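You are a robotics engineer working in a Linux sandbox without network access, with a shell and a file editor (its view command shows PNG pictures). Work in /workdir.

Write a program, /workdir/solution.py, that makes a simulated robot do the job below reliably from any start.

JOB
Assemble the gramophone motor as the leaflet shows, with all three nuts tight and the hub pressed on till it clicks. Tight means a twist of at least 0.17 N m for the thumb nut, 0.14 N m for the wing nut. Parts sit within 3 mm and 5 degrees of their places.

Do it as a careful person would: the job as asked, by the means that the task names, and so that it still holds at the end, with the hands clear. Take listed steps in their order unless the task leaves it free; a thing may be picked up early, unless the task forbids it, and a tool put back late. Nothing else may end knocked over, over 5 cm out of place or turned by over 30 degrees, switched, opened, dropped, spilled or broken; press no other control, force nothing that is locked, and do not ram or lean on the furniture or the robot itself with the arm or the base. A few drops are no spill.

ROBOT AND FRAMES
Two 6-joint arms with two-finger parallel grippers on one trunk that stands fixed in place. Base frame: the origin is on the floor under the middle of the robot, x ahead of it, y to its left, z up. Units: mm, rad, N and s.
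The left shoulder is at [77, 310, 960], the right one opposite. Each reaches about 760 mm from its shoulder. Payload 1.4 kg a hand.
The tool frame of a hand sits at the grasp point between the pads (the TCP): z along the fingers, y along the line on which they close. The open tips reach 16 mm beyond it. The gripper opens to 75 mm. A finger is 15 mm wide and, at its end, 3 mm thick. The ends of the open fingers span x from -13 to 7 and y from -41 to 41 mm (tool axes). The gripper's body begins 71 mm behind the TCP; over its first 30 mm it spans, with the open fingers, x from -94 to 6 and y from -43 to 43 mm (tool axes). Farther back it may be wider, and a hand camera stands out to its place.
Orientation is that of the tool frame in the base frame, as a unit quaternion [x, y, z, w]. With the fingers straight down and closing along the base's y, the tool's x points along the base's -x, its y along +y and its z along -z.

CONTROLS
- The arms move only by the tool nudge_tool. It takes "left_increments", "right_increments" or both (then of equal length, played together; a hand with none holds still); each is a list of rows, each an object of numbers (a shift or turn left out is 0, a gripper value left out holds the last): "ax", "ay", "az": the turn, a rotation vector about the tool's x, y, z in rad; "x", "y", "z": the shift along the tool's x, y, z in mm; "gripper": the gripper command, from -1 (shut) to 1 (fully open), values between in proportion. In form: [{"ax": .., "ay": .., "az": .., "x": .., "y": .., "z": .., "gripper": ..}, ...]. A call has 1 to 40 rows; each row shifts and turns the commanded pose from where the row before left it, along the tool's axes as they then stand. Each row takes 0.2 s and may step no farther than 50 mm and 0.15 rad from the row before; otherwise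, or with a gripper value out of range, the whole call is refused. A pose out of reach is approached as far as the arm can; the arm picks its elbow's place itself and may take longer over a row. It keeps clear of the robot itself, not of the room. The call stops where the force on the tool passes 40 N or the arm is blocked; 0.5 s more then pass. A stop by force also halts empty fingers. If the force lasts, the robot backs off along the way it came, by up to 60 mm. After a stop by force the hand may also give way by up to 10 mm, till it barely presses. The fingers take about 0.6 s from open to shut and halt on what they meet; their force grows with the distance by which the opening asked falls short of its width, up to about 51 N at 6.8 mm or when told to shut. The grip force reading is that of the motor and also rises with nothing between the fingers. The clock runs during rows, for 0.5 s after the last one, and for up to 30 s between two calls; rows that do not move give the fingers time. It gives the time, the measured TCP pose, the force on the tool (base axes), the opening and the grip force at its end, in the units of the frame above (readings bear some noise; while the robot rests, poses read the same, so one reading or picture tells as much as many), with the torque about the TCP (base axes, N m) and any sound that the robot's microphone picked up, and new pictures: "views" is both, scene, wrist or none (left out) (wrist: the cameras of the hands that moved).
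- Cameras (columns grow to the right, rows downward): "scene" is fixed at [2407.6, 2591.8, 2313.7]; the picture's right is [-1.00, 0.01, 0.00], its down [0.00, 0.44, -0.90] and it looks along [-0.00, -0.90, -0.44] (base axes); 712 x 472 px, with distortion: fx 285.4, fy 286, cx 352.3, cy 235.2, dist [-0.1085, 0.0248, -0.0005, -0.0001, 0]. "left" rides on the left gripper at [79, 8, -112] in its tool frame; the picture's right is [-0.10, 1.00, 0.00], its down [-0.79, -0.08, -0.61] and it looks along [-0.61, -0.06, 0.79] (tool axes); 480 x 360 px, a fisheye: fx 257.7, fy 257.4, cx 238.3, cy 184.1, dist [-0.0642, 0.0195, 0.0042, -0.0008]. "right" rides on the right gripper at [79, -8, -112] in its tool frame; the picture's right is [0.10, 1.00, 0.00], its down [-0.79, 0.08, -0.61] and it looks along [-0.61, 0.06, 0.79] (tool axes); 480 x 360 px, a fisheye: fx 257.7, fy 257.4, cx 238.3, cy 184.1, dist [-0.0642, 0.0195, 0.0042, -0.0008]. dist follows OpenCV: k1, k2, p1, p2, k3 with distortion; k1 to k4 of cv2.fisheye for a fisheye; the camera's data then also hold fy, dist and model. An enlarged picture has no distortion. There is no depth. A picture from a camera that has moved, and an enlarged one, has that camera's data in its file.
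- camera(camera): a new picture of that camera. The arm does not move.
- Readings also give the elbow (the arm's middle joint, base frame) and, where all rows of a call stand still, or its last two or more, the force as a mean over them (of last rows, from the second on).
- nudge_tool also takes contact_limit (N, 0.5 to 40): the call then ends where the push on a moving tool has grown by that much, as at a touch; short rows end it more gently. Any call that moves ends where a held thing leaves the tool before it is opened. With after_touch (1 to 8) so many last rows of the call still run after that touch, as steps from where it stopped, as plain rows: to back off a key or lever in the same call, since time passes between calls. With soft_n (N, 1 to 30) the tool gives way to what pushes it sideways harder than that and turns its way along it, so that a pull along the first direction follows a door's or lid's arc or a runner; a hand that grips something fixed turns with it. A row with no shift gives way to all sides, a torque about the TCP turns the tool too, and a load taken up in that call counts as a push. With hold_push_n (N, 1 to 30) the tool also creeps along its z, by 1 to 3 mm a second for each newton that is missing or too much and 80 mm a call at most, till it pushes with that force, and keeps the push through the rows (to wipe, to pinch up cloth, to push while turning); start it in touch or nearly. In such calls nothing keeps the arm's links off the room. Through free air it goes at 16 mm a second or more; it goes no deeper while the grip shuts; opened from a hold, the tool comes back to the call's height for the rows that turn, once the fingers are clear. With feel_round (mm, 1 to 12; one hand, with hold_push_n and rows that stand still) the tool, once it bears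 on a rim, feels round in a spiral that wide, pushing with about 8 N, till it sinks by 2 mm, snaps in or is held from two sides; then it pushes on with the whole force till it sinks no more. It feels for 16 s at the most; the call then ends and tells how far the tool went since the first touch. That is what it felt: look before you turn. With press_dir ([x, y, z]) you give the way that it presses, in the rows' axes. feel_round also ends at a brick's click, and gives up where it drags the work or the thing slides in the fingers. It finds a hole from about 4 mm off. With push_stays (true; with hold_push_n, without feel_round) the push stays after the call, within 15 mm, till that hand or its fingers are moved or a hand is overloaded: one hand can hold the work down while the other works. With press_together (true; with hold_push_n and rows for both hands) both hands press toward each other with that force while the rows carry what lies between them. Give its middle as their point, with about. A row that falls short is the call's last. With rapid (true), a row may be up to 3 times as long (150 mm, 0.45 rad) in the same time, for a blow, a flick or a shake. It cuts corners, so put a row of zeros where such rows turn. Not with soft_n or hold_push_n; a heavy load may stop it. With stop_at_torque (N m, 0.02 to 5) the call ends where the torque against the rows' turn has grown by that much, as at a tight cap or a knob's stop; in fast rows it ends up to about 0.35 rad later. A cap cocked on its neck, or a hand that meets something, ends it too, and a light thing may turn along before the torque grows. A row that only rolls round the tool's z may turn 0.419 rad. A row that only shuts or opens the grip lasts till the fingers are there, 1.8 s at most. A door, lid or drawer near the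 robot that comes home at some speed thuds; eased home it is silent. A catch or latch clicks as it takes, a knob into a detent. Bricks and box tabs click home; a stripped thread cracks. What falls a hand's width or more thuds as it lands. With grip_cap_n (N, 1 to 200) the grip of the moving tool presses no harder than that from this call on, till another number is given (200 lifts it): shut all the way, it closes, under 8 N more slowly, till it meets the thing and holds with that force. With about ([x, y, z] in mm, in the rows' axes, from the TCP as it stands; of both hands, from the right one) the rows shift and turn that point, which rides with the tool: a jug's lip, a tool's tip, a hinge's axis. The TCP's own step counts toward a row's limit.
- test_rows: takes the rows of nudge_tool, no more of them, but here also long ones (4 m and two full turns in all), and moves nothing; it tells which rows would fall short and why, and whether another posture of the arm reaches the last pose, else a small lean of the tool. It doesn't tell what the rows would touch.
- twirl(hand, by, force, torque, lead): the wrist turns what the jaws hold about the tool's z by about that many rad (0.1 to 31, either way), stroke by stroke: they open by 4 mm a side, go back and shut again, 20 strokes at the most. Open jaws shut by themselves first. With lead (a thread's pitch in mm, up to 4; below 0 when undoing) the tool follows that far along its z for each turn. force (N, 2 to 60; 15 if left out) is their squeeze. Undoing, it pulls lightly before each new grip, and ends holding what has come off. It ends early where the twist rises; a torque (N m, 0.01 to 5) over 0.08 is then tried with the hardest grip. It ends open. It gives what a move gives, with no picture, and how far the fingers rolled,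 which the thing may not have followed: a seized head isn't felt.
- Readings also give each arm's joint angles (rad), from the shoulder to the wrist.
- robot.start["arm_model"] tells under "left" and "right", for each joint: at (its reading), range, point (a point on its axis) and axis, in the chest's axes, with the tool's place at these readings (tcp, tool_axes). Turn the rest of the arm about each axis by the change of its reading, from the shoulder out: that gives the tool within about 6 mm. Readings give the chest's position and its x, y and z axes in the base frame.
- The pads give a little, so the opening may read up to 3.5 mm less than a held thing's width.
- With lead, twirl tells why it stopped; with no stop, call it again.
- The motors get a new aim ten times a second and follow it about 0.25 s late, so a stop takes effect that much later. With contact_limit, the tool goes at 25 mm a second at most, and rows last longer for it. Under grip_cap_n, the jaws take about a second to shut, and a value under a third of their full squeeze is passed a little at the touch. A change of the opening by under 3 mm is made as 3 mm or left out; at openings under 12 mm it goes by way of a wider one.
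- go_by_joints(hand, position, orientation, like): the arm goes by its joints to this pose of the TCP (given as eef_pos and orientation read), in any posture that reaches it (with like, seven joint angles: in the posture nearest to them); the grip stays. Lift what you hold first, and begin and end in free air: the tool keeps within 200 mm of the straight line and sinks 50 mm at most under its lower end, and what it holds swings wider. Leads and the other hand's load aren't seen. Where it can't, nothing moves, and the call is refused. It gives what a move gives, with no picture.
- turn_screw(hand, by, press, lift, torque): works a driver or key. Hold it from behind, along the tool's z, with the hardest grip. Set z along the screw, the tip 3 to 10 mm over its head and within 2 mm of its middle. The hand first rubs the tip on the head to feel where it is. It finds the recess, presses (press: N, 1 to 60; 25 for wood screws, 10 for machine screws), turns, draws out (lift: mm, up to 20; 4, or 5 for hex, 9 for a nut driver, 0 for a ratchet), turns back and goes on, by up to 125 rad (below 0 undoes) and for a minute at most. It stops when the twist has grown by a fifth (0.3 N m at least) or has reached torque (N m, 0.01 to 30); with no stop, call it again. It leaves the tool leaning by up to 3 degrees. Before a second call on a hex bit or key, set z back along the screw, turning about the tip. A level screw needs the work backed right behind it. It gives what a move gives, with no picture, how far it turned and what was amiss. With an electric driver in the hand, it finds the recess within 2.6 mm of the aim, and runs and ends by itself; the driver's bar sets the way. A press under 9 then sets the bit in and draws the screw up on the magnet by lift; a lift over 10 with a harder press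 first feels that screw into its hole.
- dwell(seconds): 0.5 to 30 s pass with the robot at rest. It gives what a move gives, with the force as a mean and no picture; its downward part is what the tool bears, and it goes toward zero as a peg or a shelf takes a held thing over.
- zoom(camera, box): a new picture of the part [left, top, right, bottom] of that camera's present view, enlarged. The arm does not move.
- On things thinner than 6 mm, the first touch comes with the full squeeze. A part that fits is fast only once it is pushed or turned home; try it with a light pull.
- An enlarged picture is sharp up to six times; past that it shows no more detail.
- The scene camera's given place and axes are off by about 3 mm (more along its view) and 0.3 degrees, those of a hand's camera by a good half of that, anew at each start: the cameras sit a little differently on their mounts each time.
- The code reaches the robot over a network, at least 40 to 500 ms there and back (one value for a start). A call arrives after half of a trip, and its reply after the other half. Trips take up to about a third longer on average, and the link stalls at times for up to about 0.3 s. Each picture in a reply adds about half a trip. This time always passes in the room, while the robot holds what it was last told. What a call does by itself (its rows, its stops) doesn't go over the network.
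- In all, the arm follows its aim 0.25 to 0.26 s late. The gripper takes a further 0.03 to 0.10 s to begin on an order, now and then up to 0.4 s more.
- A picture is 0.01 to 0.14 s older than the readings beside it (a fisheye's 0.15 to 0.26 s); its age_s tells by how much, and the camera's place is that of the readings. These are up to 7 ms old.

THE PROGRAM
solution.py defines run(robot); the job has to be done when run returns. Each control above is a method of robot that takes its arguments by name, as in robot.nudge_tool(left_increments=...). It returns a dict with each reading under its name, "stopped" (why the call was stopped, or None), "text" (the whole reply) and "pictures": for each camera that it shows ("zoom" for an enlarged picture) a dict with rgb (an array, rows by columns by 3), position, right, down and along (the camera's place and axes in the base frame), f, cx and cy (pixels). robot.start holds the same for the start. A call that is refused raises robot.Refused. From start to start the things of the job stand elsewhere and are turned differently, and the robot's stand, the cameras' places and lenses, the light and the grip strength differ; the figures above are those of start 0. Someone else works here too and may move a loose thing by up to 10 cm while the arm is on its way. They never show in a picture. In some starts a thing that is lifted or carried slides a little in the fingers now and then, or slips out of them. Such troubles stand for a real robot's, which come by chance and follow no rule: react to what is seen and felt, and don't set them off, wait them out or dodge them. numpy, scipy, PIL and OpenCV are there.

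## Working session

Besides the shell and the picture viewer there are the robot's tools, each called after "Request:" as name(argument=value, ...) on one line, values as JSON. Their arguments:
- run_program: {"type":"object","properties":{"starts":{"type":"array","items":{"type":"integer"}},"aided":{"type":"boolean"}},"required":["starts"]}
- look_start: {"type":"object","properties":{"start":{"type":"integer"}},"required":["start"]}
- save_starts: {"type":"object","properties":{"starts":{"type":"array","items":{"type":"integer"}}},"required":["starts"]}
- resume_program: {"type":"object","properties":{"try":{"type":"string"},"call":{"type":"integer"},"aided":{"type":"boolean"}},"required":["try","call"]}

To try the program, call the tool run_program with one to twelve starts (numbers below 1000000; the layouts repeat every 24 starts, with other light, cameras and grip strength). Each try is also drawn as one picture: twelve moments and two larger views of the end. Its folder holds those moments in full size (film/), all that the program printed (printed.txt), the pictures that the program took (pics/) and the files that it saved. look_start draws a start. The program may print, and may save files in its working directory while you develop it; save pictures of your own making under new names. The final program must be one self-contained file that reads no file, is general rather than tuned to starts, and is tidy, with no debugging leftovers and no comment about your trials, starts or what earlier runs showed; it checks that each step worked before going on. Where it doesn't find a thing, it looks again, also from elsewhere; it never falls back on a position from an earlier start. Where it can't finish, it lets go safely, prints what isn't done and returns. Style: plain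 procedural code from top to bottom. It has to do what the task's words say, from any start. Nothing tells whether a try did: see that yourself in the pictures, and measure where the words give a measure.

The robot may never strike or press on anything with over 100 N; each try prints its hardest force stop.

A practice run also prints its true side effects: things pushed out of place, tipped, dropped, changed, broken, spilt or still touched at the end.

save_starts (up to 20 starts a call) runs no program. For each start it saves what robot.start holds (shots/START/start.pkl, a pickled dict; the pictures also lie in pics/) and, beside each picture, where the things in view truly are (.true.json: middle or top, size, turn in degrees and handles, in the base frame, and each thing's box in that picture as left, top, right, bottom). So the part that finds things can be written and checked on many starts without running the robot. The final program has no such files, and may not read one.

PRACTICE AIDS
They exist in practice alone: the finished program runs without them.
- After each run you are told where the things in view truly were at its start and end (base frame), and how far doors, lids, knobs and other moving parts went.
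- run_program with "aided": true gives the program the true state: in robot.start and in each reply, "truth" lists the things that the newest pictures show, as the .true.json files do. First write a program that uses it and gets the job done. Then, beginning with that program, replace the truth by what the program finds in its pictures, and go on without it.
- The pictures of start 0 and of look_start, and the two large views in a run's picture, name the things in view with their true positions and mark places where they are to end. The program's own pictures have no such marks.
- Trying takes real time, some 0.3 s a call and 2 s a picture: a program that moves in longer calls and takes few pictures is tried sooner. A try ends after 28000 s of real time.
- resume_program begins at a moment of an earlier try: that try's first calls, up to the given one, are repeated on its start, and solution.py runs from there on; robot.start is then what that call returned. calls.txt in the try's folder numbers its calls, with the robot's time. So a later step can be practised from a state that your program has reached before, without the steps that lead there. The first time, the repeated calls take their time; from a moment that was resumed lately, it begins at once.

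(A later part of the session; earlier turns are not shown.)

```bash
cd /workdir && cat src/30_vision.py src/40_arm.py
```

```text
# ---------------------------------------------------------------- fitting solids to pictures

def make_view(rgb, f, centre, camera):
    """A pinhole picture with its colour gradients; camera is the camera's pose."""
    smooth = cv2.GaussianBlur(rgb.astype(np.float32), (0, 0), 1.0)
    gradient = np.dstack([cv2.Sobel(smooth, -1, dx, 1 - dx, scale=0.125) for dx in (1, 0)])
    faint = 1.5 + 2.5 * np.median(np.linalg.norm(gradient, axis=2))
    return SimpleNamespace(rgb=rgb, smooth=smooth, gx=gradient[..., :3].copy(), gy=gradient[..., 3:].copy(),
                           keep=np.ones(rgb.shape[:2], np.float32), faint=faint, f=f,
                           centre=np.array(centre, float), camera=camera, blockers=[])


def project(view, points):
    q = apply(inv(view.camera), points)
    return view.f * q[..., :2] / np.maximum(q[..., 2:], 1.0) + view.centre


def ray_through(view, pixel):
    flat = (np.asarray(pixel) - view.centre) / view.f
    return unit(flat @ view.camera[:3, :2].T + view.camera[:3, 2])


def on_level(view, pixel, level):
    """Where the line of sight through a pixel comes down to a level."""
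    eye, ray = view.camera[:3, 3], ray_through(view, pixel)
    return eye + ray * (level - eye[2]) / np.minimum(ray[..., 2:], -0.01)


def pixel_size(view, point):
    return np.linalg.norm(point - view.camera[:3, 3]) / view.f


def in_sight(view, points, blockers=()):
    pixels = project(view, points)
    seen = ((pixels > 3) & (pixels < np.array(view.rgb.shape[1::-1]) - 4)).all(1)
    seen &= apply(inv(view.camera), points)[:, 2] > 20
    for m, T in list(view.blockers) + list(blockers):
        back, i = inv(T), np.flatnonzero(seen)
        seen[i] = ~hidden(m, apply(back, view.camera[:3, 3]), apply(back, points[i]))
    return seen


def own_outline(m, eye, spacing):
    """The edge samples of a solid that show from the eye, with round flanks moved to their limbs."""
    edges = m.edges[::max(1, int(spacing / SAMPLE))].copy()
    rays = eye - edges[:, POINT]
    faces = ((rays * edges[:, FACE_A]).sum(1) > 0).astype(int) + ((rays * edges[:, FACE_B]).sum(1) > 0)
    edges[:, CREASE] = np.where(edges[:, LIMB] != 0, 1, np.choose(faces, [0, 1, edges[:, CREASE]]))
    edges, rays = edges[edges[:, CREASE] > 0], rays[edges[:, CREASE] > 0] * [1, 1, 0]
    radius, far = edges[:, LIMB:LIMB + 1], np.linalg.norm(rays, axis=1)[:, None] + 1e-9
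    sine = np.minimum(abs(radius) / far, 1)
    edges[:, POINT] += (np.cross(UP, rays) * radius * np.sqrt(1 - sine ** 2) + rays * abs(radius) * sine) / far
    edges = edges[sine[:, 0] < 1]
    return edges[~hidden(m, eye, edges[:, POINT])]


def outline(view, m, T, blockers=(), spacing=3.0):
    """The visible edge samples of a solid at pose T, about spacing pixels apart."""
    size = pixel_size(view, apply(T, m.edges[::20, POINT].mean(0)))
    edges = own_outline(m, apply(inv(T), view.camera[:3, 3]), spacing * size)
    return edges[in_sight(view, apply(T, edges[:, POINT]), blockers)]


def in_picture(view, edges, T):
    """Pixels and normals of edge samples, and how a shift in space moves each along its normal."""
    M = inv(view.camera) @ T
    q, along = apply(M, edges[:, POINT]), edges[:, ALONG] @ M[:3, :3].T
    tangent = along[:, :2] * q[:, 2:] - q[:, :2] * along[:, 2:]
    normals = unit(tangent[:, ::-1] * [-1, 1])
    slope = np.c_[normals, -(normals * q[:, :2]).sum(1) / q[:, 2]] * view.f / q[:, 2:]
    return view.f * q[:, :2] / q[:, 2:] + view.centre, normals, slope @ view.camera[:3, :3].T


def nearest_edges(view, pixels, normals, brighter, width):
    """For each sample the offset along its normal to the best edge within about width pixels, and
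    how clear that edge is, from 0 to 1."""
    reach = int(np.ceil(2.5 * width)) + 1
    steps = np.arange(-reach, reach + 1)
    line = pixels[:, None] + steps[:, None] * normals[:, None]
    grids = [(line + k * normals[:, None, ::-1] * [-1, 1]).astype(np.float32) for k in (-1.0, 1.0)]
    gx, gy = (sum(cv2.remap(g, grid, None, cv2.INTER_LINEAR) for grid in grids) / 2 for g in (view.gx, view.gy))
    across = gx * normals[:, None, :1] + gy * normals[:, None, 1:]
    power = (across ** 2).sum(2)
    clear = power / (power + view.faint ** 2) * (power / ((gx ** 2 + gy ** 2).sum(2) + 1e-6)) ** 4
    clear *= np.where(across.sum(2) * brighter[:, None] < 0, 0.1, 1)
    size = np.sqrt(power)
    a, b, c = size[:, :-2], size[:, 1:-1], size[:, 2:]
    peak = (b > a) & (b >= c)
    offsets = steps[1:-1] + peak * 0.5 * (a - c) / np.minimum(a - 2 * b + c, -1e-6)
    clear = peak * clear[:, 1:-1] * np.exp(-0.5 * (offsets / width) ** 2)
    best = np.arange(len(clear)), clear.argmax(1)
    return offsets[best], clear[best]


def matches(view, edges, T, width):
    pixels, normals, slope = in_picture(view, edges, T)
    brighter = (slope * (edges[:, BRIGHT] @ T[:3, :3].T)).sum(1)
    return (slope, *nearest_edges(view, pixels, normals, brighter, width))


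def outline_in_phase(view, m, T, blockers):
    """The outline, with the teeth turned as the picture shows them."""
    phases = tooth_phases(outline(view, m, T, blockers), 8)
    return phases[0] if len(phases) == 1 else max(phases, key=lambda edges: matches(view, edges, T, 1.5)[2].sum())


def fit(views, m, T, spread, pivot=None, blockers=(), search=2.0, prior=None, axes=np.eye(3)):
    """Moves a solid from pose T onto the edges in the pictures, looking about search mm far. spread tells
    how far its shift along the axes and its turn about them, at the pivot, may lie from the prior."""
    prior = T if prior is None else prior
    middle = apply(prior, corners_of(m).mean(0))
    pivot = middle if pivot is None else np.asarray(pivot, float)
    scaled = np.kron(np.eye(2), axes) / spread
    belief = scaled @ scaled.T
    reaches = search * np.array([1, 1, 0.7, 0.5, 0.35, 0.2, 0.1, 0.1])
    for i, reach in enumerate(reaches):
        if i in (0, 2, 4, 6):
            shown = [outline_in_phase(view, m, T, blockers) for view in views]
        info, pull, found, total = np.zeros((6, 6)), np.zeros(6), 0.0, 0.0
        for view, edges in zip(views, shown):
            if len(edges) == 0:
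                continue
            width = np.clip(reach / pixel_size(view, middle), 1.2, 14) if i < 7 else 1.3
            slope, offsets, clear = matches(view, edges, T, width)
            J = np.c_[slope, np.cross(apply(T, edges[:, POINT]) - pivot, slope)]
            weights = clear * edges[:, CREASE] / (width + 0.5) ** 2
            info += J.T @ (J * weights[:, None])
            pull += J.T @ (weights * offsets)
            found, total = found + clear @ edges[:, CREASE], total + edges[:, CREASE].sum()
        step = np.linalg.solve(info + belief, pull - belief @ untwist(T @ inv(prior), pivot))
        T = twist(step, pivot) @ T
    return SimpleNamespace(pose=T, score=found / (total + 10), found=found, total=total, info=info, pivot=pivot)


def thorough_fit(views, m, T, spread, steps, **options):
    """A fit that is begun again from each of the steps away, as like edges side by side can mislead it."""
    options = {'prior': T, **options}
    best = fit(views, m, T, spread, **options)
    for step in steps:
        for way in (1, -1):
            other = fit(views, m, pose(p=way * np.asarray(step)) @ best.pose, spread, **options)
            if other.score > best.score + 0.005:
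                best = other
                break
    return best


def edge_maps(view, shrink):
    """How well an edge of each of twelve directions fits near each pixel of the shrunk picture."""
    small, keep = (cv2.resize(picture, None, fx=1 / shrink, fy=1 / shrink, interpolation=cv2.INTER_AREA)
                   for picture in (view.smooth, view.keep))
    gx, gy = (cv2.Sobel(small, -1, dx, 1 - dx, scale=0.125) for dx in (1, 0))
    whole = (gx ** 2 + gy ** 2).sum(2) + 1e-6
    faint = 5 + 3 * np.sqrt(np.median(whole))
    maps = []
    for angle in np.arange(12) * np.pi / 12:
        power = ((gx * float(np.cos(angle)) + gy * float(np.sin(angle))) ** 2).sum(2)
        clear = (keep > 0.8) * power / (power + faint ** 2) * (power / whole) ** 4
        maps.append(cv2.GaussianBlur(cv2.dilate(clear, np.ones((3, 3))), (0, 0), 0.8))
    return np.array(maps, np.float32)


def sweep(view, m, poses, reach, grain, blockers=(), rolls=(0,)):
    """Slides the solid over the picture, up to reach mm from each of the poses, in steps of about
    grain mm, and rolls it about the line of sight. Gives the best poses, the very best first."""
    eye, middle = view.camera[:3, 3], middle_of(m, np.eye(4))
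    size = pixel_size(view, apply(poses[0], middle))
    shrink = max(1.0, grain / size)
    span = int(reach / size / shrink) + 1
    maps = np.pad(edge_maps(view, shrink), ((0, 0), (span, span + 1), (span, span + 1)))
    windows = np.lib.stride_tricks.sliding_window_view(maps, (2 * span + 1,) * 2, axis=(1, 2))
    results, last = [], np.array(windows.shape[2:0:-1]) - 1
    for unrolled in poses:
        edges = outline(view, m, unrolled, blockers, spacing=2.5 * shrink)
        pitches = edges[:, TOOTH] * np.linalg.norm(edges[:, :2], axis=1)
        phases = tooth_phases(edges[(pitches == 0) | (pitches > 3 * grain)], 3)
        for roll in rolls:
            T = turned(unrolled, rot(roll * unit(apply(unrolled, middle) - eye)), eye)
            pixels, normals, _ = in_picture(view, np.vstack(phases), T)
            u, v = np.clip(np.round((pixels + 0.5) / shrink - 0.5).astype(int), 0, last).T.reshape(2, len(phases), -1)
            direction = np.round(np.arctan2(normals[:, 1], normals[:, 0]) * 12 / np.pi).astype(int) % 12
            scores = windows[direction.reshape(u.shape), v, u].sum(1).max(0) / (len(phases[0]) + 10)
            results.append((scores.max(), np.unravel_index(scores.argmax(), scores.shape)[::-1], T))
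    found = []
    for _, place, T in sorted(results, key=lambda result: -result[0])[:60]:
        here = project(view, apply(T, middle))
        turn = turn_onto(ray_through(view, here), ray_through(view, here + (np.array(place) - span) * shrink))
        found.append(turned(T, turn, eye))
    return found


def without_lines(view, length):
    """The view without its straight edges that are longer than so many pixels, and the pixels of
    the clear edges that are left."""
    dx, dy = ((8 * g).astype(np.int16) for g in (view.gx, view.gy))
    v, u = np.nonzero(cv2.Canny(dx, dy, 6 * view.faint, 12 * view.faint, L2gradient=True))
    gx, gy = view.gx[v, u], view.gy[v, u]
    normals = np.arctan2(2 * (gx * gy).sum(1), (gx * gx - gy * gy).sum(1)) / 2
    straight = np.zeros(view.keep.shape, np.uint8)
    for angle in np.arange(360) * np.pi / 360:
        i = np.flatnonzero(abs(wrap(normals - angle, np.pi)) < 0.12)
        levels = np.round(u[i] * np.cos(angle) + v[i] * np.sin(angle)).astype(int) + 2000
        votes = np.convolve(np.bincount(levels, minlength=3), [1, 1, 1], 'same')
        i = i[votes[levels] > length * max(abs(np.cos(angle)), abs(np.sin(angle)))]
        straight[v[i], u[i]] = 1
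    keep = view.keep * (1 - cv2.dilate(straight, np.ones((7, 7))))
    plain = SimpleNamespace(**{**vars(view), 'keep': keep, 'gx': view.gx * keep[..., None], 'gy': view.gy * keep[..., None]})
    return plain, np.c_[u, v][keep[v, u] > 0]

# ---------------------------------------------------------------- the hands

FULL_GAP = 75.0
FINGER = [(16, -6.5, 3), (-12, -32, 8), (-40, -67, 20), (-48, -88, 24), (-57, -88, 26)]   # z, back x, thickness
FINGER_FRONT, TIP = 6.0, 16.0
STIFFNESS = np.array([80e3, 80e3, 80e3, 10e3, 10e3, 10e3])     # of the joints, N mm per rad


class Stuck(Exception):
    """The job cannot be carried on."""


class Slipped(Exception):
    """The held part has left the fingers."""


def finger_slice(z, back, thickness, gap, side):
    return oblong(back, FINGER_FRONT, side * gap / 2, side * (gap / 2 + thickness), z)


def make_hand(gap):
    """The hand as its own camera sees it, in the tool's frame; its edges are the fingers' outlines."""
    m = solid()
    for side in (1, -1):
        slices = [finger_slice(z, back - 1, thickness + 1.5, gap - 0.6, side) for z, back, thickness in FINGER]
        add_hull(m, np.vstack(slices[:2]))
        add_hull(m, np.vstack(slices[1:]))
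    add_hull(m, np.vstack([oblong(-94, 8, -70, 70, z) for z in (-56, -200)]))
    return m


def make_finger_outlines(gap):
    m = solid()
    inner = [(6, 0.3, 16), (-6.5, 0.3, 16), (-32, 1.5, -12), (-50, 3.4, -28.6)]
    outer = [(6, 3.0, 15), (6, 8.0, -12), (6, 13.6, -25), (6, 19.75, -40)]
    for side in (1, -1):
        for line, way in ((inner, -side), (outer, side)):
            points = (np.array(line) + [0, gap / 2, 0]) * [1, side, 1]
            m.lumps.append(points)
                add_line(m, a, b, (1, 0, 0), (1, 0, 0), bright=(0, way, 0))
    return m


def box_skin(low, high, spacing):
    axes = [np.linspace(a, b, int(np.ceil((b - a) / spacing)) + 1) for a, b in zip(low, high)]
    points = np.stack(np.meshgrid(*axes), -1).reshape(-1, 3)
    return points[((points == low) | (points == high)).any(1)]


@lru_cache(maxsize=200)
def hand_points(gap):
    """Points all over the hand, in the tool's frame."""
    z, back, thickness = np.array(FINGER)[::-1].T
    points = []
    for level in np.r_[16:-12:-2.0, -12:-58:-4.0]:
        corners = finger_slice(level, np.interp(level, z, back), np.interp(level, z, thickness), gap, 1)
        for a, b in zip(corners, np.roll(corners, -1, 0)):
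            points.append(np.linspace(a, b, int(np.linalg.norm(b - a) / 3.5) + 1, endpoint=False))
    half_width = max(48, gap / 2 + 26)
    body = box_skin((-94, -half_width, -102), (8, half_width, -60), 6.5)
    camera = apply(pose(rot([0, -0.66, 0]), (87, 0, -122)), box_skin((-14, -22, -14), (14, 22, 14), 6.5))
    strut = box_skin((8, -12, -138), (75, 12, -120), 8)
    wrist = box_skin((-80, -36, -230), (-8, 36, -110), 18)
    fingers = np.vstack(points)
    return np.vstack([fingers, fingers * [1, -1, 1], body[body[:, 2] > -102], camera, strut, wrist])


def note_reading(reply):
    job.reading = reply
    job.read_poses = {hand: pose(forward(hand, np.delete(reply[hand + '_joint angles'], 2))[:3, :3],
                                 reply[hand + '_eef_pos']) for hand in HANDS}


def reading_joints(hand):
    return backward(hand, job.read_poses[hand])


def gap_of(hand):
    return job.reading[hand + '_finger_gap']


def camera_pose(picture):
    u, _, vt = np.linalg.svd(np.array([picture['right'], picture['down'], picture['along']], float).T)
    return pose(u @ vt, picture['position'])


# ---------------------------------------------------------------- where the hands truly are
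# The motors' readings are off by degrees. Every sight of the bed goes into one estimate of the
# robot's place and, for each arm, of its joints' offsets and sag, its shoulder and its camera.

OFFSET, SAG, SHOULDER, MOUNT = slice(0, 6), slice(6, 12), slice(12, 18), slice(18, 24)
BASE_SPREAD = np.r_[200, 200, 50, 0.04, 0.04, 0.3]
ARM_SPREAD = np.r_[0.015, 0.02, 0.02, 0.04, 0.04, 0.05, 1e-4, 0.01, 0.01, 0.01, 0.01, 1e-4,
                   1.5, 1.5, 1.5, 0.003, 0.003, 0.003, 0.4, 0.4, 0.4, 0.004, 0.004, 0.004]
ARM_SHARE = {'left': np.r_[0:6, 6:30], 'right': np.r_[0:6, 30:54]}
SIGHT_NOISE = np.diag(np.square([0.6, 0.6, 0.6, 0.002, 0.002, 0.004]))


def joint_errors(q, errors):
    a, b, c = q[1], q[1] + q[2] - ELBOW_BEND, q[1] + q[2] + q[3]
    levers = np.array([0, np.sin(a) + np.sin(b) - 1, np.sin(b) - 1, np.sin(c), np.cos(c) * np.cos(q[4]), 0])
    return errors[OFFSET] + errors[SAG] * levers


def arm_base(hand, x):
    """The frame of an arm's readings in the bed's frame."""
    return twist(x[:6]) @ job.first_guess @ twist(x[6:][SHOULDER], shoulder(hand))


def true_pose(hand, q, x):
    return arm_base(hand, x) @ forward(hand, q + joint_errors(q, x[6:]))


def true_camera(hand, q, x):
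    return true_pose(hand, q, x) @ twist(x[6:][MOUNT]) @ job.mounts[hand]


def estimate(hand):
    return job.errors[ARM_SHARE[hand]]


def tool_pose(hand):
    return true_pose(hand, reading_joints(hand), estimate(hand))


def mount_of(hand):
    return twist(estimate(hand)[6:][MOUNT]) @ job.mounts[hand]


def joints_for(hand, T):
    """The joint readings at which the tool is truly at T."""
    q, errors = backward(hand, inv(job.bases[hand]) @ T), estimate(hand)[6:]
    return q - joint_errors(q - errors[OFFSET], errors)


def room_in_joints(q):
    """How far the joints are from their limits; a nearly straight elbow counts as a limit."""
    return min((q - JOINT_LOW).min(), (JOINT_HIGH - q).min(), (q[2] - ELBOW_BEND - 0.2) / 3)


def update_estimate(rounds):
    belief = 1 / np.r_[BASE_SPREAD, ARM_SPREAD, ARM_SPREAD] ** 2
    for _ in range(rounds):
        info, pull = np.diag(belief), -belief * job.errors
        for hand, q, camera, pivot, weight in job.sights:
            x = estimate(hand)
            miss = untwist(true_camera(hand, q, x) @ inv(camera), pivot)
            J = np.array([untwist(true_camera(hand, q, x + dx) @ inv(camera), pivot) - miss
                          for dx in 1e-5 * np.eye(len(x))]).T / 1e-5
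            weight = weight / (1 + (miss @ weight @ miss) / 16) ** min(len(job.sights) / 6, 1)
            info[np.ix_(ARM_SHARE[hand], ARM_SHARE[hand])] += J.T @ weight @ J
            pull[ARM_SHARE[hand]] -= J.T @ weight @ miss
        job.errors = job.errors + np.linalg.solve(info, pull)
    job.bases = {hand: arm_base(hand, estimate(hand)) for hand in HANDS}


def note_sight(view, bed_fit, rounds=1):
    """Takes in where a picture showed the bed."""
    weight = np.linalg.inv(np.linalg.inv(bed_fit.info / 10 + 1e-6 * np.eye(6)) + SIGHT_NOISE)
    back = inv(bed_fit.pose)
    job.sights.append((view.hand, view.joints, back @ view.camera, apply(back, bed_fit.pivot), weight))
    update_estimate(rounds)


# ---------------------------------------------------------------- pictures

def hand_view(hand, picture, rgb, f, centre):
    job.read_poses[hand] = camera_pose(picture) @ inv(job.lenses[hand]['mount'])
    view = make_view(rgb, f, centre, tool_pose(hand) @ mount_of(hand))
    view.hand, view.joints, view.tool = hand, reading_joints(hand), tool_pose(hand)
    view.blockers = [(make_hand(gap_of(hand)), view.tool)]
    return view


def in_tool_frame(view):
    back = inv(view.tool)
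    return SimpleNamespace(**{**vars(view), 'camera': back @ view.camera,
                              'blockers': [(m, back @ T) for m, T in view.blockers]})


def fisheye_pixels(hand, directions):
    lens = job.lenses[hand]
    off_axis = np.hypot(directions[..., 0], directions[..., 1]) + 1e-9
    angle = np.arctan2(off_axis, directions[..., 2])
    bent = angle * np.polyval([*lens['dist'][3::-1], 1], angle ** 2)
    return (bent / off_axis)[..., None] * directions[..., :2] * lens['f'] + [lens['cx'], lens['cy']]


def wide_look(hand):
    """The whole picture of a hand's camera, straightened."""
    picture = job.robot.camera(camera=hand)['pictures'][hand]
    f, centre = 330.0, (560.0, 300.0)
    u, v = np.meshgrid(np.arange(1120.0), np.arange(520.0))
    source = fisheye_pixels(hand, np.dstack([u - centre[0], v - centre[1], np.full(u.shape, f)]))
    rgb = cv2.remap(picture['rgb'], source.astype(np.float32), None, cv2.INTER_CUBIC, borderMode=cv2.BORDER_REPLICATE)
    view = hand_view(hand, picture, rgb, f, centre)
    from_middle = source - (239.5, 179.5)
    view.keep *= (abs(from_middle) < (238, 178)).all(2) & (np.linalg.norm(from_middle, axis=2) < 262)
    return view


def look(hand, point, width):
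    """An enlarged picture, about width mm across, around a point."""
    target = apply(inv(tool_pose(hand) @ mount_of(hand)), point)
    half = np.clip(130 * width / np.linalg.norm(target), 35, 150)
    u, v = np.clip(fisheye_pixels(hand, target), half, np.array([480, 360]) - half)
    box = [int(round(edge)) for edge in (u - half, v - half, u + half, v + half)]
    picture = job.robot.zoom(camera=hand, box=box)['pictures']['zoom']
    return hand_view(hand, picture, picture['rgb'], picture['f'], (picture['cx'], picture['cy']))


# ---------------------------------------------------------------- keeping clear of things

CELL, CORNER, CELLS = 1.5, np.array([-330.0, -750.0]), (570, 1000)


def cells_of(points):
    return np.clip(np.round((points[..., :2] - CORNER) / CELL).astype(int), 0, np.array(CELLS) - 1)


def standing_things(without=()):
    """All things whose place is known, as (solid, pose)."""
    return [(thing.solid, thing.pose) for name, thing in job.things.items()
            if thing.pose is not None and name not in without]


def relief(things, margin):
    """A map of how high the things rise, widened by the margin."""
    heights = np.full(CELLS, TABLE_TOP, np.float32)
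    lumps = [apply(T, corners) for m, T in things for corners in m.lumps]
    for corners in sorted(lumps, key=lambda corners: corners[:, 2].max()):
        rim = cv2.convexHull(np.round((corners[:, 1::-1] - CORNER[::-1]) / CELL * 8).astype(np.int32))
        cv2.fillConvexPoly(heights, rim, float(corners[:, 2].max()), cv2.LINE_8, 3)
    size = 2 * int(round(margin / CELL)) + 1
    return cv2.dilate(heights, cv2.getStructuringElement(cv2.MORPH_ELLIPSE, (size, size)))


def clearance(heights, points):
    i, j = cells_of(points).T
    return (points[:, 2] - heights[i, j]).min()


def near_trunk(hand, points):
    x, y, _ = apply(inv(job.bases[hand]), points).T
    return ((x < 170) & (abs(y) < 240)).any()


# ---------------------------------------------------------------- moving

def row_between(A, B):
    step = untwist(inv(A) @ B)
    return dict(zip(('x', 'y', 'z', 'ax', 'ay', 'az'), map(float, step.round(7))))


def blend(A, B, share):
    turn = rotvec(A[:3, :3].T @ B[:3, :3])
    return pose(A[:3, :3] @ rot(share * turn), A[:3, 3] + share * (B[:3, 3] - A[:3, 3]))


def paced(poses, stride):
    """Poses along a path, at most stride mm and a row's turn apart, closer at both ends."""
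    steps = np.array([untwist(inv(A) @ B) for A, B in zip(poses, poses[1:])])
    lengths = np.maximum(np.linalg.norm(steps[:, :3], axis=1) / stride, np.linalg.norm(steps[:, 3:], axis=1) / 0.145)
    marks = np.r_[0, np.cumsum(lengths + 1e-9)]
    count = int(np.ceil(marks[-1] + 1))
    paces = np.ones(count)
    paces[[0, -1]] = 0.5
    places = np.interp(np.cumsum(paces) / paces.sum() * marks[-1], marks, np.arange(len(marks)))
    starts = np.minimum(places.astype(int), len(poses) - 2)
    return [blend(poses[i], poses[i + 1], place - i) for i, place in zip(starts, places)]


def send(hand, aims, gap=None, **options):
    """Leads the commanded pose through the aims, in the robot's frame. Gives why it stopped, or None."""
    aims = [within_limits(hand, A) for A in aims]
    for first in range(0, len(aims), 40):
        batch = [job.aims[hand]] + aims[first:first + 40]
        rows = [row_between(A, B) for A, B in zip(batch, batch[1:])]
        if gap is not None:
            rows[0]['gripper'] = float(np.clip(2 * gap / FULL_GAP - 1, -1, 1))
        note_reading(job.robot.nudge_tool(**{hand + '_increments': rows}, **options))
        job.aims[hand] = batch[-1]
        if job.reading['stopped']:
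            job.aims[hand] = job.read_poses[hand]
        if job.held is not None and gap_of(job.held.hand) < job.held.width - 5:
            raise Slipped(f'the {job.held.name} slipped out')
        if job.reading['stopped']:
            return job.reading['stopped']
    return None


def aim_for(hand, T, push=0.0):
    """The command under which the soft arm, with what it holds, rests at T and pushes down so hard."""
    q, point = joints_for(hand, T), np.array([0, 0, TIP])
    if job.held is not None and job.held.hand == hand:
        thing = job.things[job.held.name]
        point, push = middle_of(thing.solid, job.held.pose), push - thing.weight
    heights = np.array([apply(forward(hand, q + dq), point)[2] for dq in np.vstack([np.zeros(6), 1e-5 * np.eye(6)])])
    return forward(hand, q - push * (heights[1:] - heights[0]) / 1e-5 / STIFFNESS)


def glide(hand, poses, stride=45.0, gap=None, push=0.0, **options):
    """Takes the tool along straight lines through poses in the bed's frame; at the last it pushes down."""
    aims = [aim_for(hand, T) for T in poses] + ([aim_for(hand, poses[-1], push)] if push else [])
    return send(hand, paced([job.aims[hand]] + aims, stride), gap, **options)


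def miss_of(hand, goal):
    """The shift and the turn that would take the tool to the goal."""
    T = tool_pose(hand)
    return untwist(goal @ inv(T), T[:3, 3])


def steps_between(A, B, stride):
    step = untwist(inv(A) @ B)
    count = int(np.ceil(np.linalg.norm(step[:3]) / stride + np.linalg.norm(step[3:]) / 0.1))
    return [blend(A, B, (i + 1) / count) for i in range(count)]


def steer(hand, goal, drop=0.0, push=0.0, stride=4.0, gain=0.65, **options):
    """Makes up for most of the way that the tool lies off the goal, and lowers it by drop on top.
    Then it pushes down harder than before by push."""
    R, A = job.bases[hand][:3, :3].T, job.aims[hand]
    step = gain * miss_of(hand, goal) - np.r_[drop * UP, 0, 0, 0]
    B = twist(np.r_[R @ step[:3], R @ step[3:]], A[:3, 3]) @ A
    C = aim_for(hand, goal, push) @ inv(aim_for(hand, goal)) @ B
    return send(hand, steps_between(A, B, stride) + (steps_between(B, C, stride) if push else []), **options)


def level_with(hand, goal):
    """The goal at the tool's present height."""
    return shift(0, 0, -miss_of(hand, goal)[2]) @ goal


def set_gap(hand, gap, **options):
    send(hand, [job.aims[hand]], gap, **options)


def drawn_in(hand, T):
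    """The pose, moved toward the shoulder till the arm reaches it, and turned as the wrist allows."""
    inward = unit((apply(job.bases[hand], shoulder(hand)) - T[:3, 3]) * [1, 1, 0])
    for _ in range(50):
        q = joints_for(hand, T)
        if room_in_joints(q) > 0.01:
            break
        if q[2] < ELBOW_BEND + 0.25:
            T = pose(p=5 * inward) @ T
        else:
            T = pose(true_pose(hand, np.clip(q, JOINT_LOW + 0.04, JOINT_HIGH - 0.04), estimate(hand))[:3, :3], T[:3, 3])
    return T


def route(hand, start, goal, points, heights, headroom=18.0):
    """Poses from start to goal: even in the joints, and arched over whatever stands between."""
    q0, q1 = joints_for(hand, start), joints_for(hand, drawn_in(hand, goal))
    count = int(max(np.linalg.norm(goal[:3, 3] - start[:3, 3]) / 15, abs(q1 - q0).max() / 0.1)) + 2
    poses = [true_pose(hand, q, estimate(hand)) for q in np.linspace(q0, q1, count)]
    for _ in range(3):
        levels = np.array([T[2, 3] + max(0, headroom - clearance(heights, apply(T, points))) for T in poses])
        arch = np.minimum(np.maximum.accumulate(levels), np.maximum.accumulate(levels[::-1])[::-1])
        arch = np.max([level - 12 * abs(np.arange(count) - i) for i, level in enumerate(arch)], axis=0)
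        poses = [drawn_in(hand, shift(0, 0, level - T[2, 3]) @ T) for T, level in zip(poses, arch)]
    return poses + [drawn_in(hand, goal)]


def carried_points(hand):
    points = hand_points(gap_of(hand))
    if job.held is not None and job.held.hand == hand:
        skin = job.things[job.held.name].solid.edges[::6, POINT]
        points = np.vstack([points, apply(job.held.pose, skin), apply(job.held.pose, corners_of(job.things[job.held.name].solid))])
    return points


def go(hand, goal, gap=None):
    """Takes the hand over all things to a pose. Where it meets something, it goes on higher up."""
    points = np.vstack([carried_points(hand), hand_points(gap_of(hand) if gap is None else gap)])
    heights = np.maximum(relief(standing_things(), 15), BOARD_TOP + 15)
    for extra in (0, 40, 80):
        poses = route(hand, tool_pose(hand), goal, points, heights + extra)
        stopped = glide(hand, poses, 45.0 if job.held is None and not extra else 30.0, gap)
        if not stopped and np.linalg.norm(miss_of(hand, poses[-1])[:3]) < 25:
            return
        job.aims[hand] = aim_for(hand, tool_pose(hand))
    raise Stuck(f'the {hand} arm is held up on its way')


def travel(hand, goal, gap=None):
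    """Takes the hand to a pose, after getting the other hand out of the way."""
    for other in HANDS:
        if other != hand:
            park(other)
    job.parked[hand] = False
    go(hand, goal, gap)


def park(hand):
    if not job.parked[hand]:
        go(hand, job.bases[hand] @ pose(downward(0, 0), (260, 420 * HANDS[hand], 990)))
        job.parked[hand] = True
```

```bash
cd /workdir && cat src/50_survey.py src/55_finding.py
```

```text
# ---------------------------------------------------------------- getting to know the bench

def assembly():
    """The bed with what has been built on it."""
    return joined([(thing.solid, thing.pose) for thing in job.things.values() if thing.fixed])


def best_fit(views, m, poses, spread, **options):
    return max((fit(views, m, T, spread, **options) for T in poses), key=lambda result: result.score)


def fit_fingers(hand):
    """Finds how the camera sits on the hand, from where it sees the open fingers."""
    view = in_tool_frame(look(hand, apply(tool_pose(hand), (0, 0, -4)), 135))
    view.blockers = []
    outlines, eye = make_finger_outlines(gap_of(hand)), view.camera[:3, 3]
    result = fit([view], outlines, sweep(view, outlines, [np.eye(4)], 7, 0.5)[0], (2, 2, 2, 0.003, 0.003, 0.003),
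                 pivot=eye, search=1.5, prior=np.eye(4))
    if result.score > 0.5:
        job.mounts[hand] = inv(result.pose) @ job.mounts[hand]
    return result.score > 0.5


def sight_bed(hand, doubt):
    """Looks at the bed from where the hand is; doubt is how many mm it may seem to be off."""
    bed, middle = assembly(), np.array([0.0, 0.0, 30.0])
    view = look(hand, middle, 270 + doubt)
    eye, turn = view.camera[:3, 3], doubt / 400
    guesses = [twist(np.r_[unit(middle - eye) * depth, 0, 0, yaw], middle)
               for depth in np.linspace(-1, 1, 3) * doubt / 3 for yaw in np.linspace(-turn, turn, 5)]
    result = best_fit([view], bed, sweep(view, bed, guesses, doubt + 3, 1.2)[:3], (20, 20, 20, 0.1, 0.1, 0.1),
                      pivot=middle, search=2.5)
    result = fit([view], bed, result.pose, (20, 20, 20, 0.1, 0.1, 0.1), pivot=middle, search=1.5)
    if result.score > 0.45:
        note_sight(view, result, rounds=3)
    return result.score > 0.45


def find_bed(hand):
    """Looks over the bench from one place after another till the bed is seen."""
    bed, side = assembly(), HANDS[hand]
    for x, y, yaw in ((380, 90, -0.3), (360, -10, -0.5), (380, 220, 0), (300, 90, 0), (420, 130, -1.2)):
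        glide(hand, [job.bases[hand] @ pose(downward(yaw * side, 0.15), (x, y * side, 990))], gap=FULL_GAP)
        view = wide_look(hand)
        ahead = view.tool[:3, 3] * [1, 1, 0] + [60, 0, 0]
        guesses = [pose(p=ahead + [0, across, height]) @ spin(yaw)
                   for across in (-130, 0, 130) for height in (-20, 0, 20) for yaw in np.arange(-16, 17, 4) * DEG]
        found = [sweep(view, bed, guesses[i:i + 27], 130, 2.0)[:3] for i in (0, 27, 54)]
        result = best_fit([view], bed, sum(found, []), (20, 20, 20, 0.08, 0.08, 0.08), search=5)
        if result.score > 0.35:
            before = list(job.sights), job.errors
            note_sight(view, result, rounds=4)
            if sight_bed(hand, 12) and fit_fingers(hand):
                return
            job.sights, job.errors = before
            update_estimate(0)
    raise Stuck('the motor bed was not found')


def viewpoint(hand, target, yaw, lean, distance):
    """The pose from which the camera sees the target, distance mm away and just short of the fingertips."""
    R = downward(yaw, lean)
    mount = mount_of(hand)
    return pose(R, target - R @ (mount[:3, 3] + distance * unit([0, 0, 45] - mount[:3, 3])))


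def look_from(hand, goal):
    """Takes the empty hand to a pose, or to one as near as it reaches that is well over all things."""
    room = clearance(relief(standing_things(), 15), apply(drawn_in(hand, goal), hand_points(FULL_GAP)))
    travel(hand, shift(0, 0, max(0, 20 - room)) @ goal, gap=FULL_GAP)


def look_over(hand, x, y, turn=0.0, distance=290):
    """Takes the camera to where it sees the bench around a point, as steeply as the arm reaches."""
    point = np.array([x, y, BOARD_TOP])
    goals = [viewpoint(hand, point, bearing(hand, point) + turn, lean, distance) for lean in np.arange(-15, 46, 5) * DEG]
    look_from(hand, next((goal for goal in goals if room_in_joints(joints_for(hand, goal)) > 0.03), goals[-1]))


def bearing(hand, point):
    x, y, _ = point - apply(job.bases[hand], shoulder(hand))
    return np.arctan2(y, x)


def calibrate(hand):
    """Looks at the bed with the wrist turned many ways, to learn the arm's errors."""
    for other in HANDS:
        if other != hand:
            park(other)
    find_bed(hand)
    middle, side, seen = np.array([0.0, 0.0, 30.0]), HANDS[hand], 0
    for turn, lean, distance, doubt in ((50, 20, 330, 40), (90, 10, 320, 30), (45, 45, 300, 20), (0, 0, 310, 15),
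                                        (-10, 40, 280, 12), (-55, 25, 290, 12), (-90, 15, 300, 12)):
        look_from(hand, viewpoint(hand, middle, bearing(hand, middle) + turn * side * DEG, lean * DEG, distance))
        seen += sight_bed(hand, doubt)
    if seen < 4:
        raise Stuck(f'the {hand} camera does not show the bed well enough')



# ---------------------------------------------------------------- finding things

BENCH = (-182.0, 330.0, -480.0, 480.0)
LOOKOUTS = [(65, -260), (-110, -230), (-110, -30), (140, 80), (170, 280), (10, 270), (-110, 220), (-110, 30),
            (-90, -370), (-90, 370), (140, -90), (200, -330), (90, 400)]


def floor_under(points, margin=0.0):
    """The level of the board, taken as wider by the margin, or of the table."""
    x, y = points[..., 0], points[..., 1]
    on_board = (x > BOARD[0] - margin) & (x < BOARD[1] + margin) & (y > BOARD[2] - margin) & (y < BOARD[3] + margin)
    return np.where(on_board, BOARD_TOP, TABLE_TOP)


def find_stand(name):
    """Finds the leaflet, the peg board or the bridge's rest, with the parts that are on it."""
    stand = job.things[name]
    group = joined([(stand.solid, np.eye(4))] + [(job.things[part].solid, T) for part, T in stand.load.items()])
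    x, y, level = stand.region
    guesses = [shift(x + dx, y + dy, level) @ spin(yaw) for dx in (-70, 0, 70) for dy in (-70, 0, 70)
               for yaw in np.arange(-15, 16, 3) * DEG]
    for turn, dx, dy in ((0, 0, 0), (0.5, -40, 0), (-0.5, 0, 60), (0, -60, -60)):
        look_over(stand.hand, stand.lookout[0] + dx, stand.lookout[1] + dy, turn, stand.lookout[2])
        view = wide_look(stand.hand)
        spread, blockers = (20, 20, 3, 0.01, 0.01, 0.1), [(assembly(), np.eye(4))]
        found = [grounded_at(view, T, level) for T in sweep(view, group, guesses, 50, 2.5, blockers)[:6]]
        result = best_fit([view], group, found, spread, search=6, blockers=blockers)
        result = fit([view], group, grounded_at(view, result.pose, level), spread, search=3, blockers=blockers)
        if result.score > 0.4:
            stand.pose = grounded_at(view, result.pose, level)
            for part, T in stand.load.items():
                job.things[part].pose = stand.pose @ T
            return
    raise Stuck(f'the {name} was not found')


def grounded_at(view, T, level):
    """The upright pose on a level that looks most like T."""
    return pose(p=on_level(view, project(view, T[:3, 3]), level)) @ spin(heading(T))


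def odd_spots(view):
    """Places on the bench that show edges of more than one direction and are not a known thing's."""
    step = 2.0
    grid = np.stack(np.meshgrid(np.arange(*BENCH[:2], step), np.arange(*BENCH[2:], step), BOARD_TOP, indexing='ij'), -1)[:, :, 0]
    pixels = project(view, grid).astype(np.float32)
    free = (np.linalg.norm(grid - view.camera[:3, 3], axis=2) < 430) & (cv2.remap(view.keep, pixels, None, cv2.INTER_NEAREST) > 0)
    free[free] = in_sight(view, grid[free], [(swollen(m, 3), T) for m, T in standing_things(['board'])])
    free = cv2.erode(free.astype(np.uint8), np.ones((5, 5)))
    plan = cv2.remap(np.log(view.smooth + 30), pixels, None, cv2.INTER_LINEAR)
    gx, gy = (cv2.Sobel(plan, -1, dx, 1 - dx, scale=0.125) * free[..., None] for dx in (1, 0))
    xx, xy, yy = (cv2.GaussianBlur(product.sum(2), (0, 0), 4) for product in (gx * gx, gx * gy, gy * gy))
    odd = np.sqrt(np.maximum((xx + yy) / 2 - np.hypot((xx - yy) / 2, xy), 0))
    peaks = (odd == cv2.dilate(odd, np.ones((13, 13)))) & (odd > 0.07)
    return grid[peaks][np.argsort(-odd[peaks])]


def way_to_floor(m, T, ray, margin):
    """How far the solid can move along the ray till it meets the floor."""
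    steps = np.arange(-60, 60, 0.5)
    points = apply(T, np.vstack([corners_of(m), m.edges[::4, POINT]])) + steps[:, None, None] * ray
    free = (points[..., 2] - floor_under(points, margin)).min(1) > 0
    return steps[max(0, np.argmin(np.r_[free, False]) - 1)]


def board_edge(point):
    """How far the board's nearest edge is, and its outward direction."""
    gaps = abs(np.array(BOARD) - point[[0, 0, 1, 1]])
    return gaps.min(), np.array([(-1.0, 0, 0), (1, 0, 0), (0, -1, 0), (0, 1, 0)])[gaps.argmin()]


def nearest_like(thing, A, B):
    """Of the poses in which a part looks as at A, the one that is turned least from B."""
    if is_round(thing):
        return pose(turn_onto(B[:3, 2], A[:3, 2]) @ B[:3, :3], A[:3, 3])
    return max(same_poses(A, thing.turns), key=lambda T: np.trace(T[:3, :3].T @ B[:3, :3]))


def alike(thing, A, B, distance, angle):
    step = untwist(nearest_like(thing, A, B) @ inv(B), middle_of(thing.solid, B))
    return np.linalg.norm(step[:3]) < distance and np.linalg.norm(step[3:]) < angle


def candidates(view, name, middle, reach):
    """Poses in which the part's outline suits the picture: on its foot, on its top, tipped over the
    board's edge, and any way."""
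    thing, blockers = job.things[name], blockers_of(name)
    m, ray = thing.solid, unit(middle - view.camera[:3, 3])

    def swept(turns, **options):
        poses = [pose(R, middle - middle_of(m, pose(R))) for R in turns]
        return sweep(view, m, poses, reach, min(size_of(m) / 55, 2), blockers, **options)

    def add(poses, count):
        fresh = (T for T in poses if not any(alike(thing, T, other, 5, 0.25) for other in found))
        for _, T in zip(range(count), fresh):
            found.append(T)

    found, (gap, outward) = [], board_edge(middle)
    for side in (ON_FOOT, ON_TOP):
        flat = turn_onto(side, -UP)
        add(swept([rot(angle * UP) @ flat for angle in np.arange(1 if is_round(thing) else 48) * np.pi / 24]), 1)
        if is_round(thing) and gap < size_of(m) / 3 + reach:
            add(swept([rot(tilt * np.cross(UP, outward)) @ flat for tilt in np.arange(10, 70, 4) * DEG]), 2)
    if is_round(thing):
        sides = spokes(np.arange(0.1, np.pi, 0.17))[:, [1, 2, 0]]
    else:
        levels = (np.arange(120) + 0.5) / 60 - 1
        sides = spokes(np.arange(120) * 2.4) * np.sqrt(1 - levels ** 2)[:, None] + np.outer(levels, UP)
    add(swept([turn_onto(side, -ray) for side in sides], rolls=np.arange(30) * np.pi / 15), 3 if is_round(thing) else 5)
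    return found


def rested(view, name, T):
    """Fits of a part near the pose T that bear on the floor. The merit counts how likely it lies so."""
    thing, blockers = job.things[name], blockers_of(name)
    m, middle, axis = thing.solid, middle_of(thing.solid, T), T[:3, 2]
    ray, results = unit(middle - view.camera[:3, 3]), []
    over_edge = floor_under(middle, -3) < BOARD_TOP and board_edge(middle)[0] < size_of(m) / 3 + 6
    ways = [(T, (0.15, 0.15, 0.2), -0.05 if over_edge else -0.2)]
    if abs(axis[2]) > 0.85:
        ways.append((turned(T, turn_onto(axis, axis * UP), middle), (0.01, 0.01, 0.2), 0))
    elif abs(axis[2]) < 0.35:
        ways.append((turned(T, turn_onto(axis, axis * [1, 1, 0]), middle), (0.05, 0.01, 0.2), -0.02))
    for start, turns, bonus in ways:
        result = fit([view], m, start, (8, 8, 8, *turns), search=1.5, blockers=blockers,
                     axes=rot(np.arctan2(axis[1], axis[0]) * UP))
        step = np.clip(0, *(way_to_floor(m, result.pose, ray, margin) for margin in (4, -4)))
        result.pose, result.name = pose(p=step * ray) @ result.pose, name
        result.merit = result.score + bonus - 0.04 * (axis[2] < -0.5) - (step / 60) ** 2
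        results.append(result)
    return results


def recognise(view, names, spot):
    """The best fit of any of the named parts that lies on the floor at the spot, or None.
    A fit counts for less where it leaves edges close around it unexplained."""
    eye, results = view.camera[:3, 3], []
    longest = max(job.things[name].longest for name in names)
    view, pixels = without_lines(view, max(42, longest + 12) / pixel_size(view, spot))
    marks = on_level(view, pixels, TABLE_TOP - 5)
    marks = marks[in_sight(view, marks, [(swollen(m, 4), T) for m, T in standing_things(['board', *names])])]
    for name in names:
        m = job.things[name].solid
        middle = on_level(view, project(view, spot), floor_under(spot) + min(size_of(m) / 6, 15))
        for T in candidates(view, name, middle, 14 + size_of(m) / 3):
            rough = fit([view], m, T, (10, 10, 6, 0.3, 0.3, 0.3), search=min(size_of(m) / 25, 4), blockers=blockers_of(name))
            for result in rested(view, name, rough.pose) if rough.score > 0.2 else []:
                back = inv(result.pose)
                inner, outer = (hidden(swollen(m, by), apply(back, eye), apply(back, marks)) for by in (3.5, 14))
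                result.merit -= 0.6 * (outer & ~inner).sum() / (outer.sum() + 20)
                results.append(result)
    return max(results, key=lambda result: result.merit, default=None)


def identify(hand, names, spot, least_merit=0.27):
    """Looks closely at a spot. If one of the named parts lies there, notes its pose and gives its name."""
    view = look(hand, spot, max(size_of(job.things[name].solid) for name in names) + 45)
    result = recognise(view, names, spot)
    if result is None or result.merit < least_merit:
        return None
    middle = middle_of(job.things[result.name].solid, result.pose)
    if any(touches(m, apply(inv(T), [middle]), 3) for m, T in standing_things(['board', *names])):
        return None
    job.things[result.name].pose = result.pose
    return result.name


def nearer_hand(x, y):
    return min(HANDS, key=lambda hand: np.hypot(*apply(job.bases[hand], shoulder(hand))[:2] - (x, y)))


def search(names, lookouts):
    """Looks for loose parts from one lookout after another, and then from other sides."""
    missing = list(names)
    for turn, distance in ((0, 290), (0.7, 250), (-0.7, 250)):
        for x, y in lookouts:
            hand = nearer_hand(x, y)
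            look_over(hand, x, y, turn, distance)
            view = wide_look(hand)
            for spot in odd_spots(view)[:12]:
                if in_sight(view, spot[None], [(swollen(m, 10), T) for m, T in standing_things(['board'])])[0]:
                    found = identify(hand, missing, spot)
                    missing = [name for name in missing if name != found]
                if not missing:
                    return
    raise Stuck('not found: ' + ', '.join(missing))


def stand_of(name):
    return next((stand for stand in job.stands if name in job.things[stand].load), None)


def find_again(name, point):
    """Finds a part that is missed, beginning around the point where it was last known to be."""
    thing, stand = job.things[name], stand_of(name)
    if stand is not None:
        before = job.things[stand].pose
        find_stand(stand)
        if np.linalg.norm(untwist(inv(before) @ job.things[stand].pose) * [1, 1, 1, 0, 0, 100]) > 12:
            return
        del job.things[stand].load[name]
    thing.pose = None
    around = [point[:2] + way for way in ((0, 0), (-70, 0), (0, 80), (0, -80))]
    search([name], around + sorted(LOOKOUTS, key=lambda place: np.linalg.norm(place - point[:2])))


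def survey():
    """Learns the arms' errors and where everything lies."""
    for hand in HANDS:
        calibrate(hand)
        for name in job.stands:
            if job.things[name].hand == hand:
                find_stand(name)
    search([name for name in job.parts if job.things[name].pose is None], LOOKOUTS)
    del job.things['unexplored']
    left, right = job.things['left thumb nut'], job.things['right thumb nut']
    left.pose, right.pose = sorted([left.pose, right.pose], key=lambda T: -T[1, 3])
```

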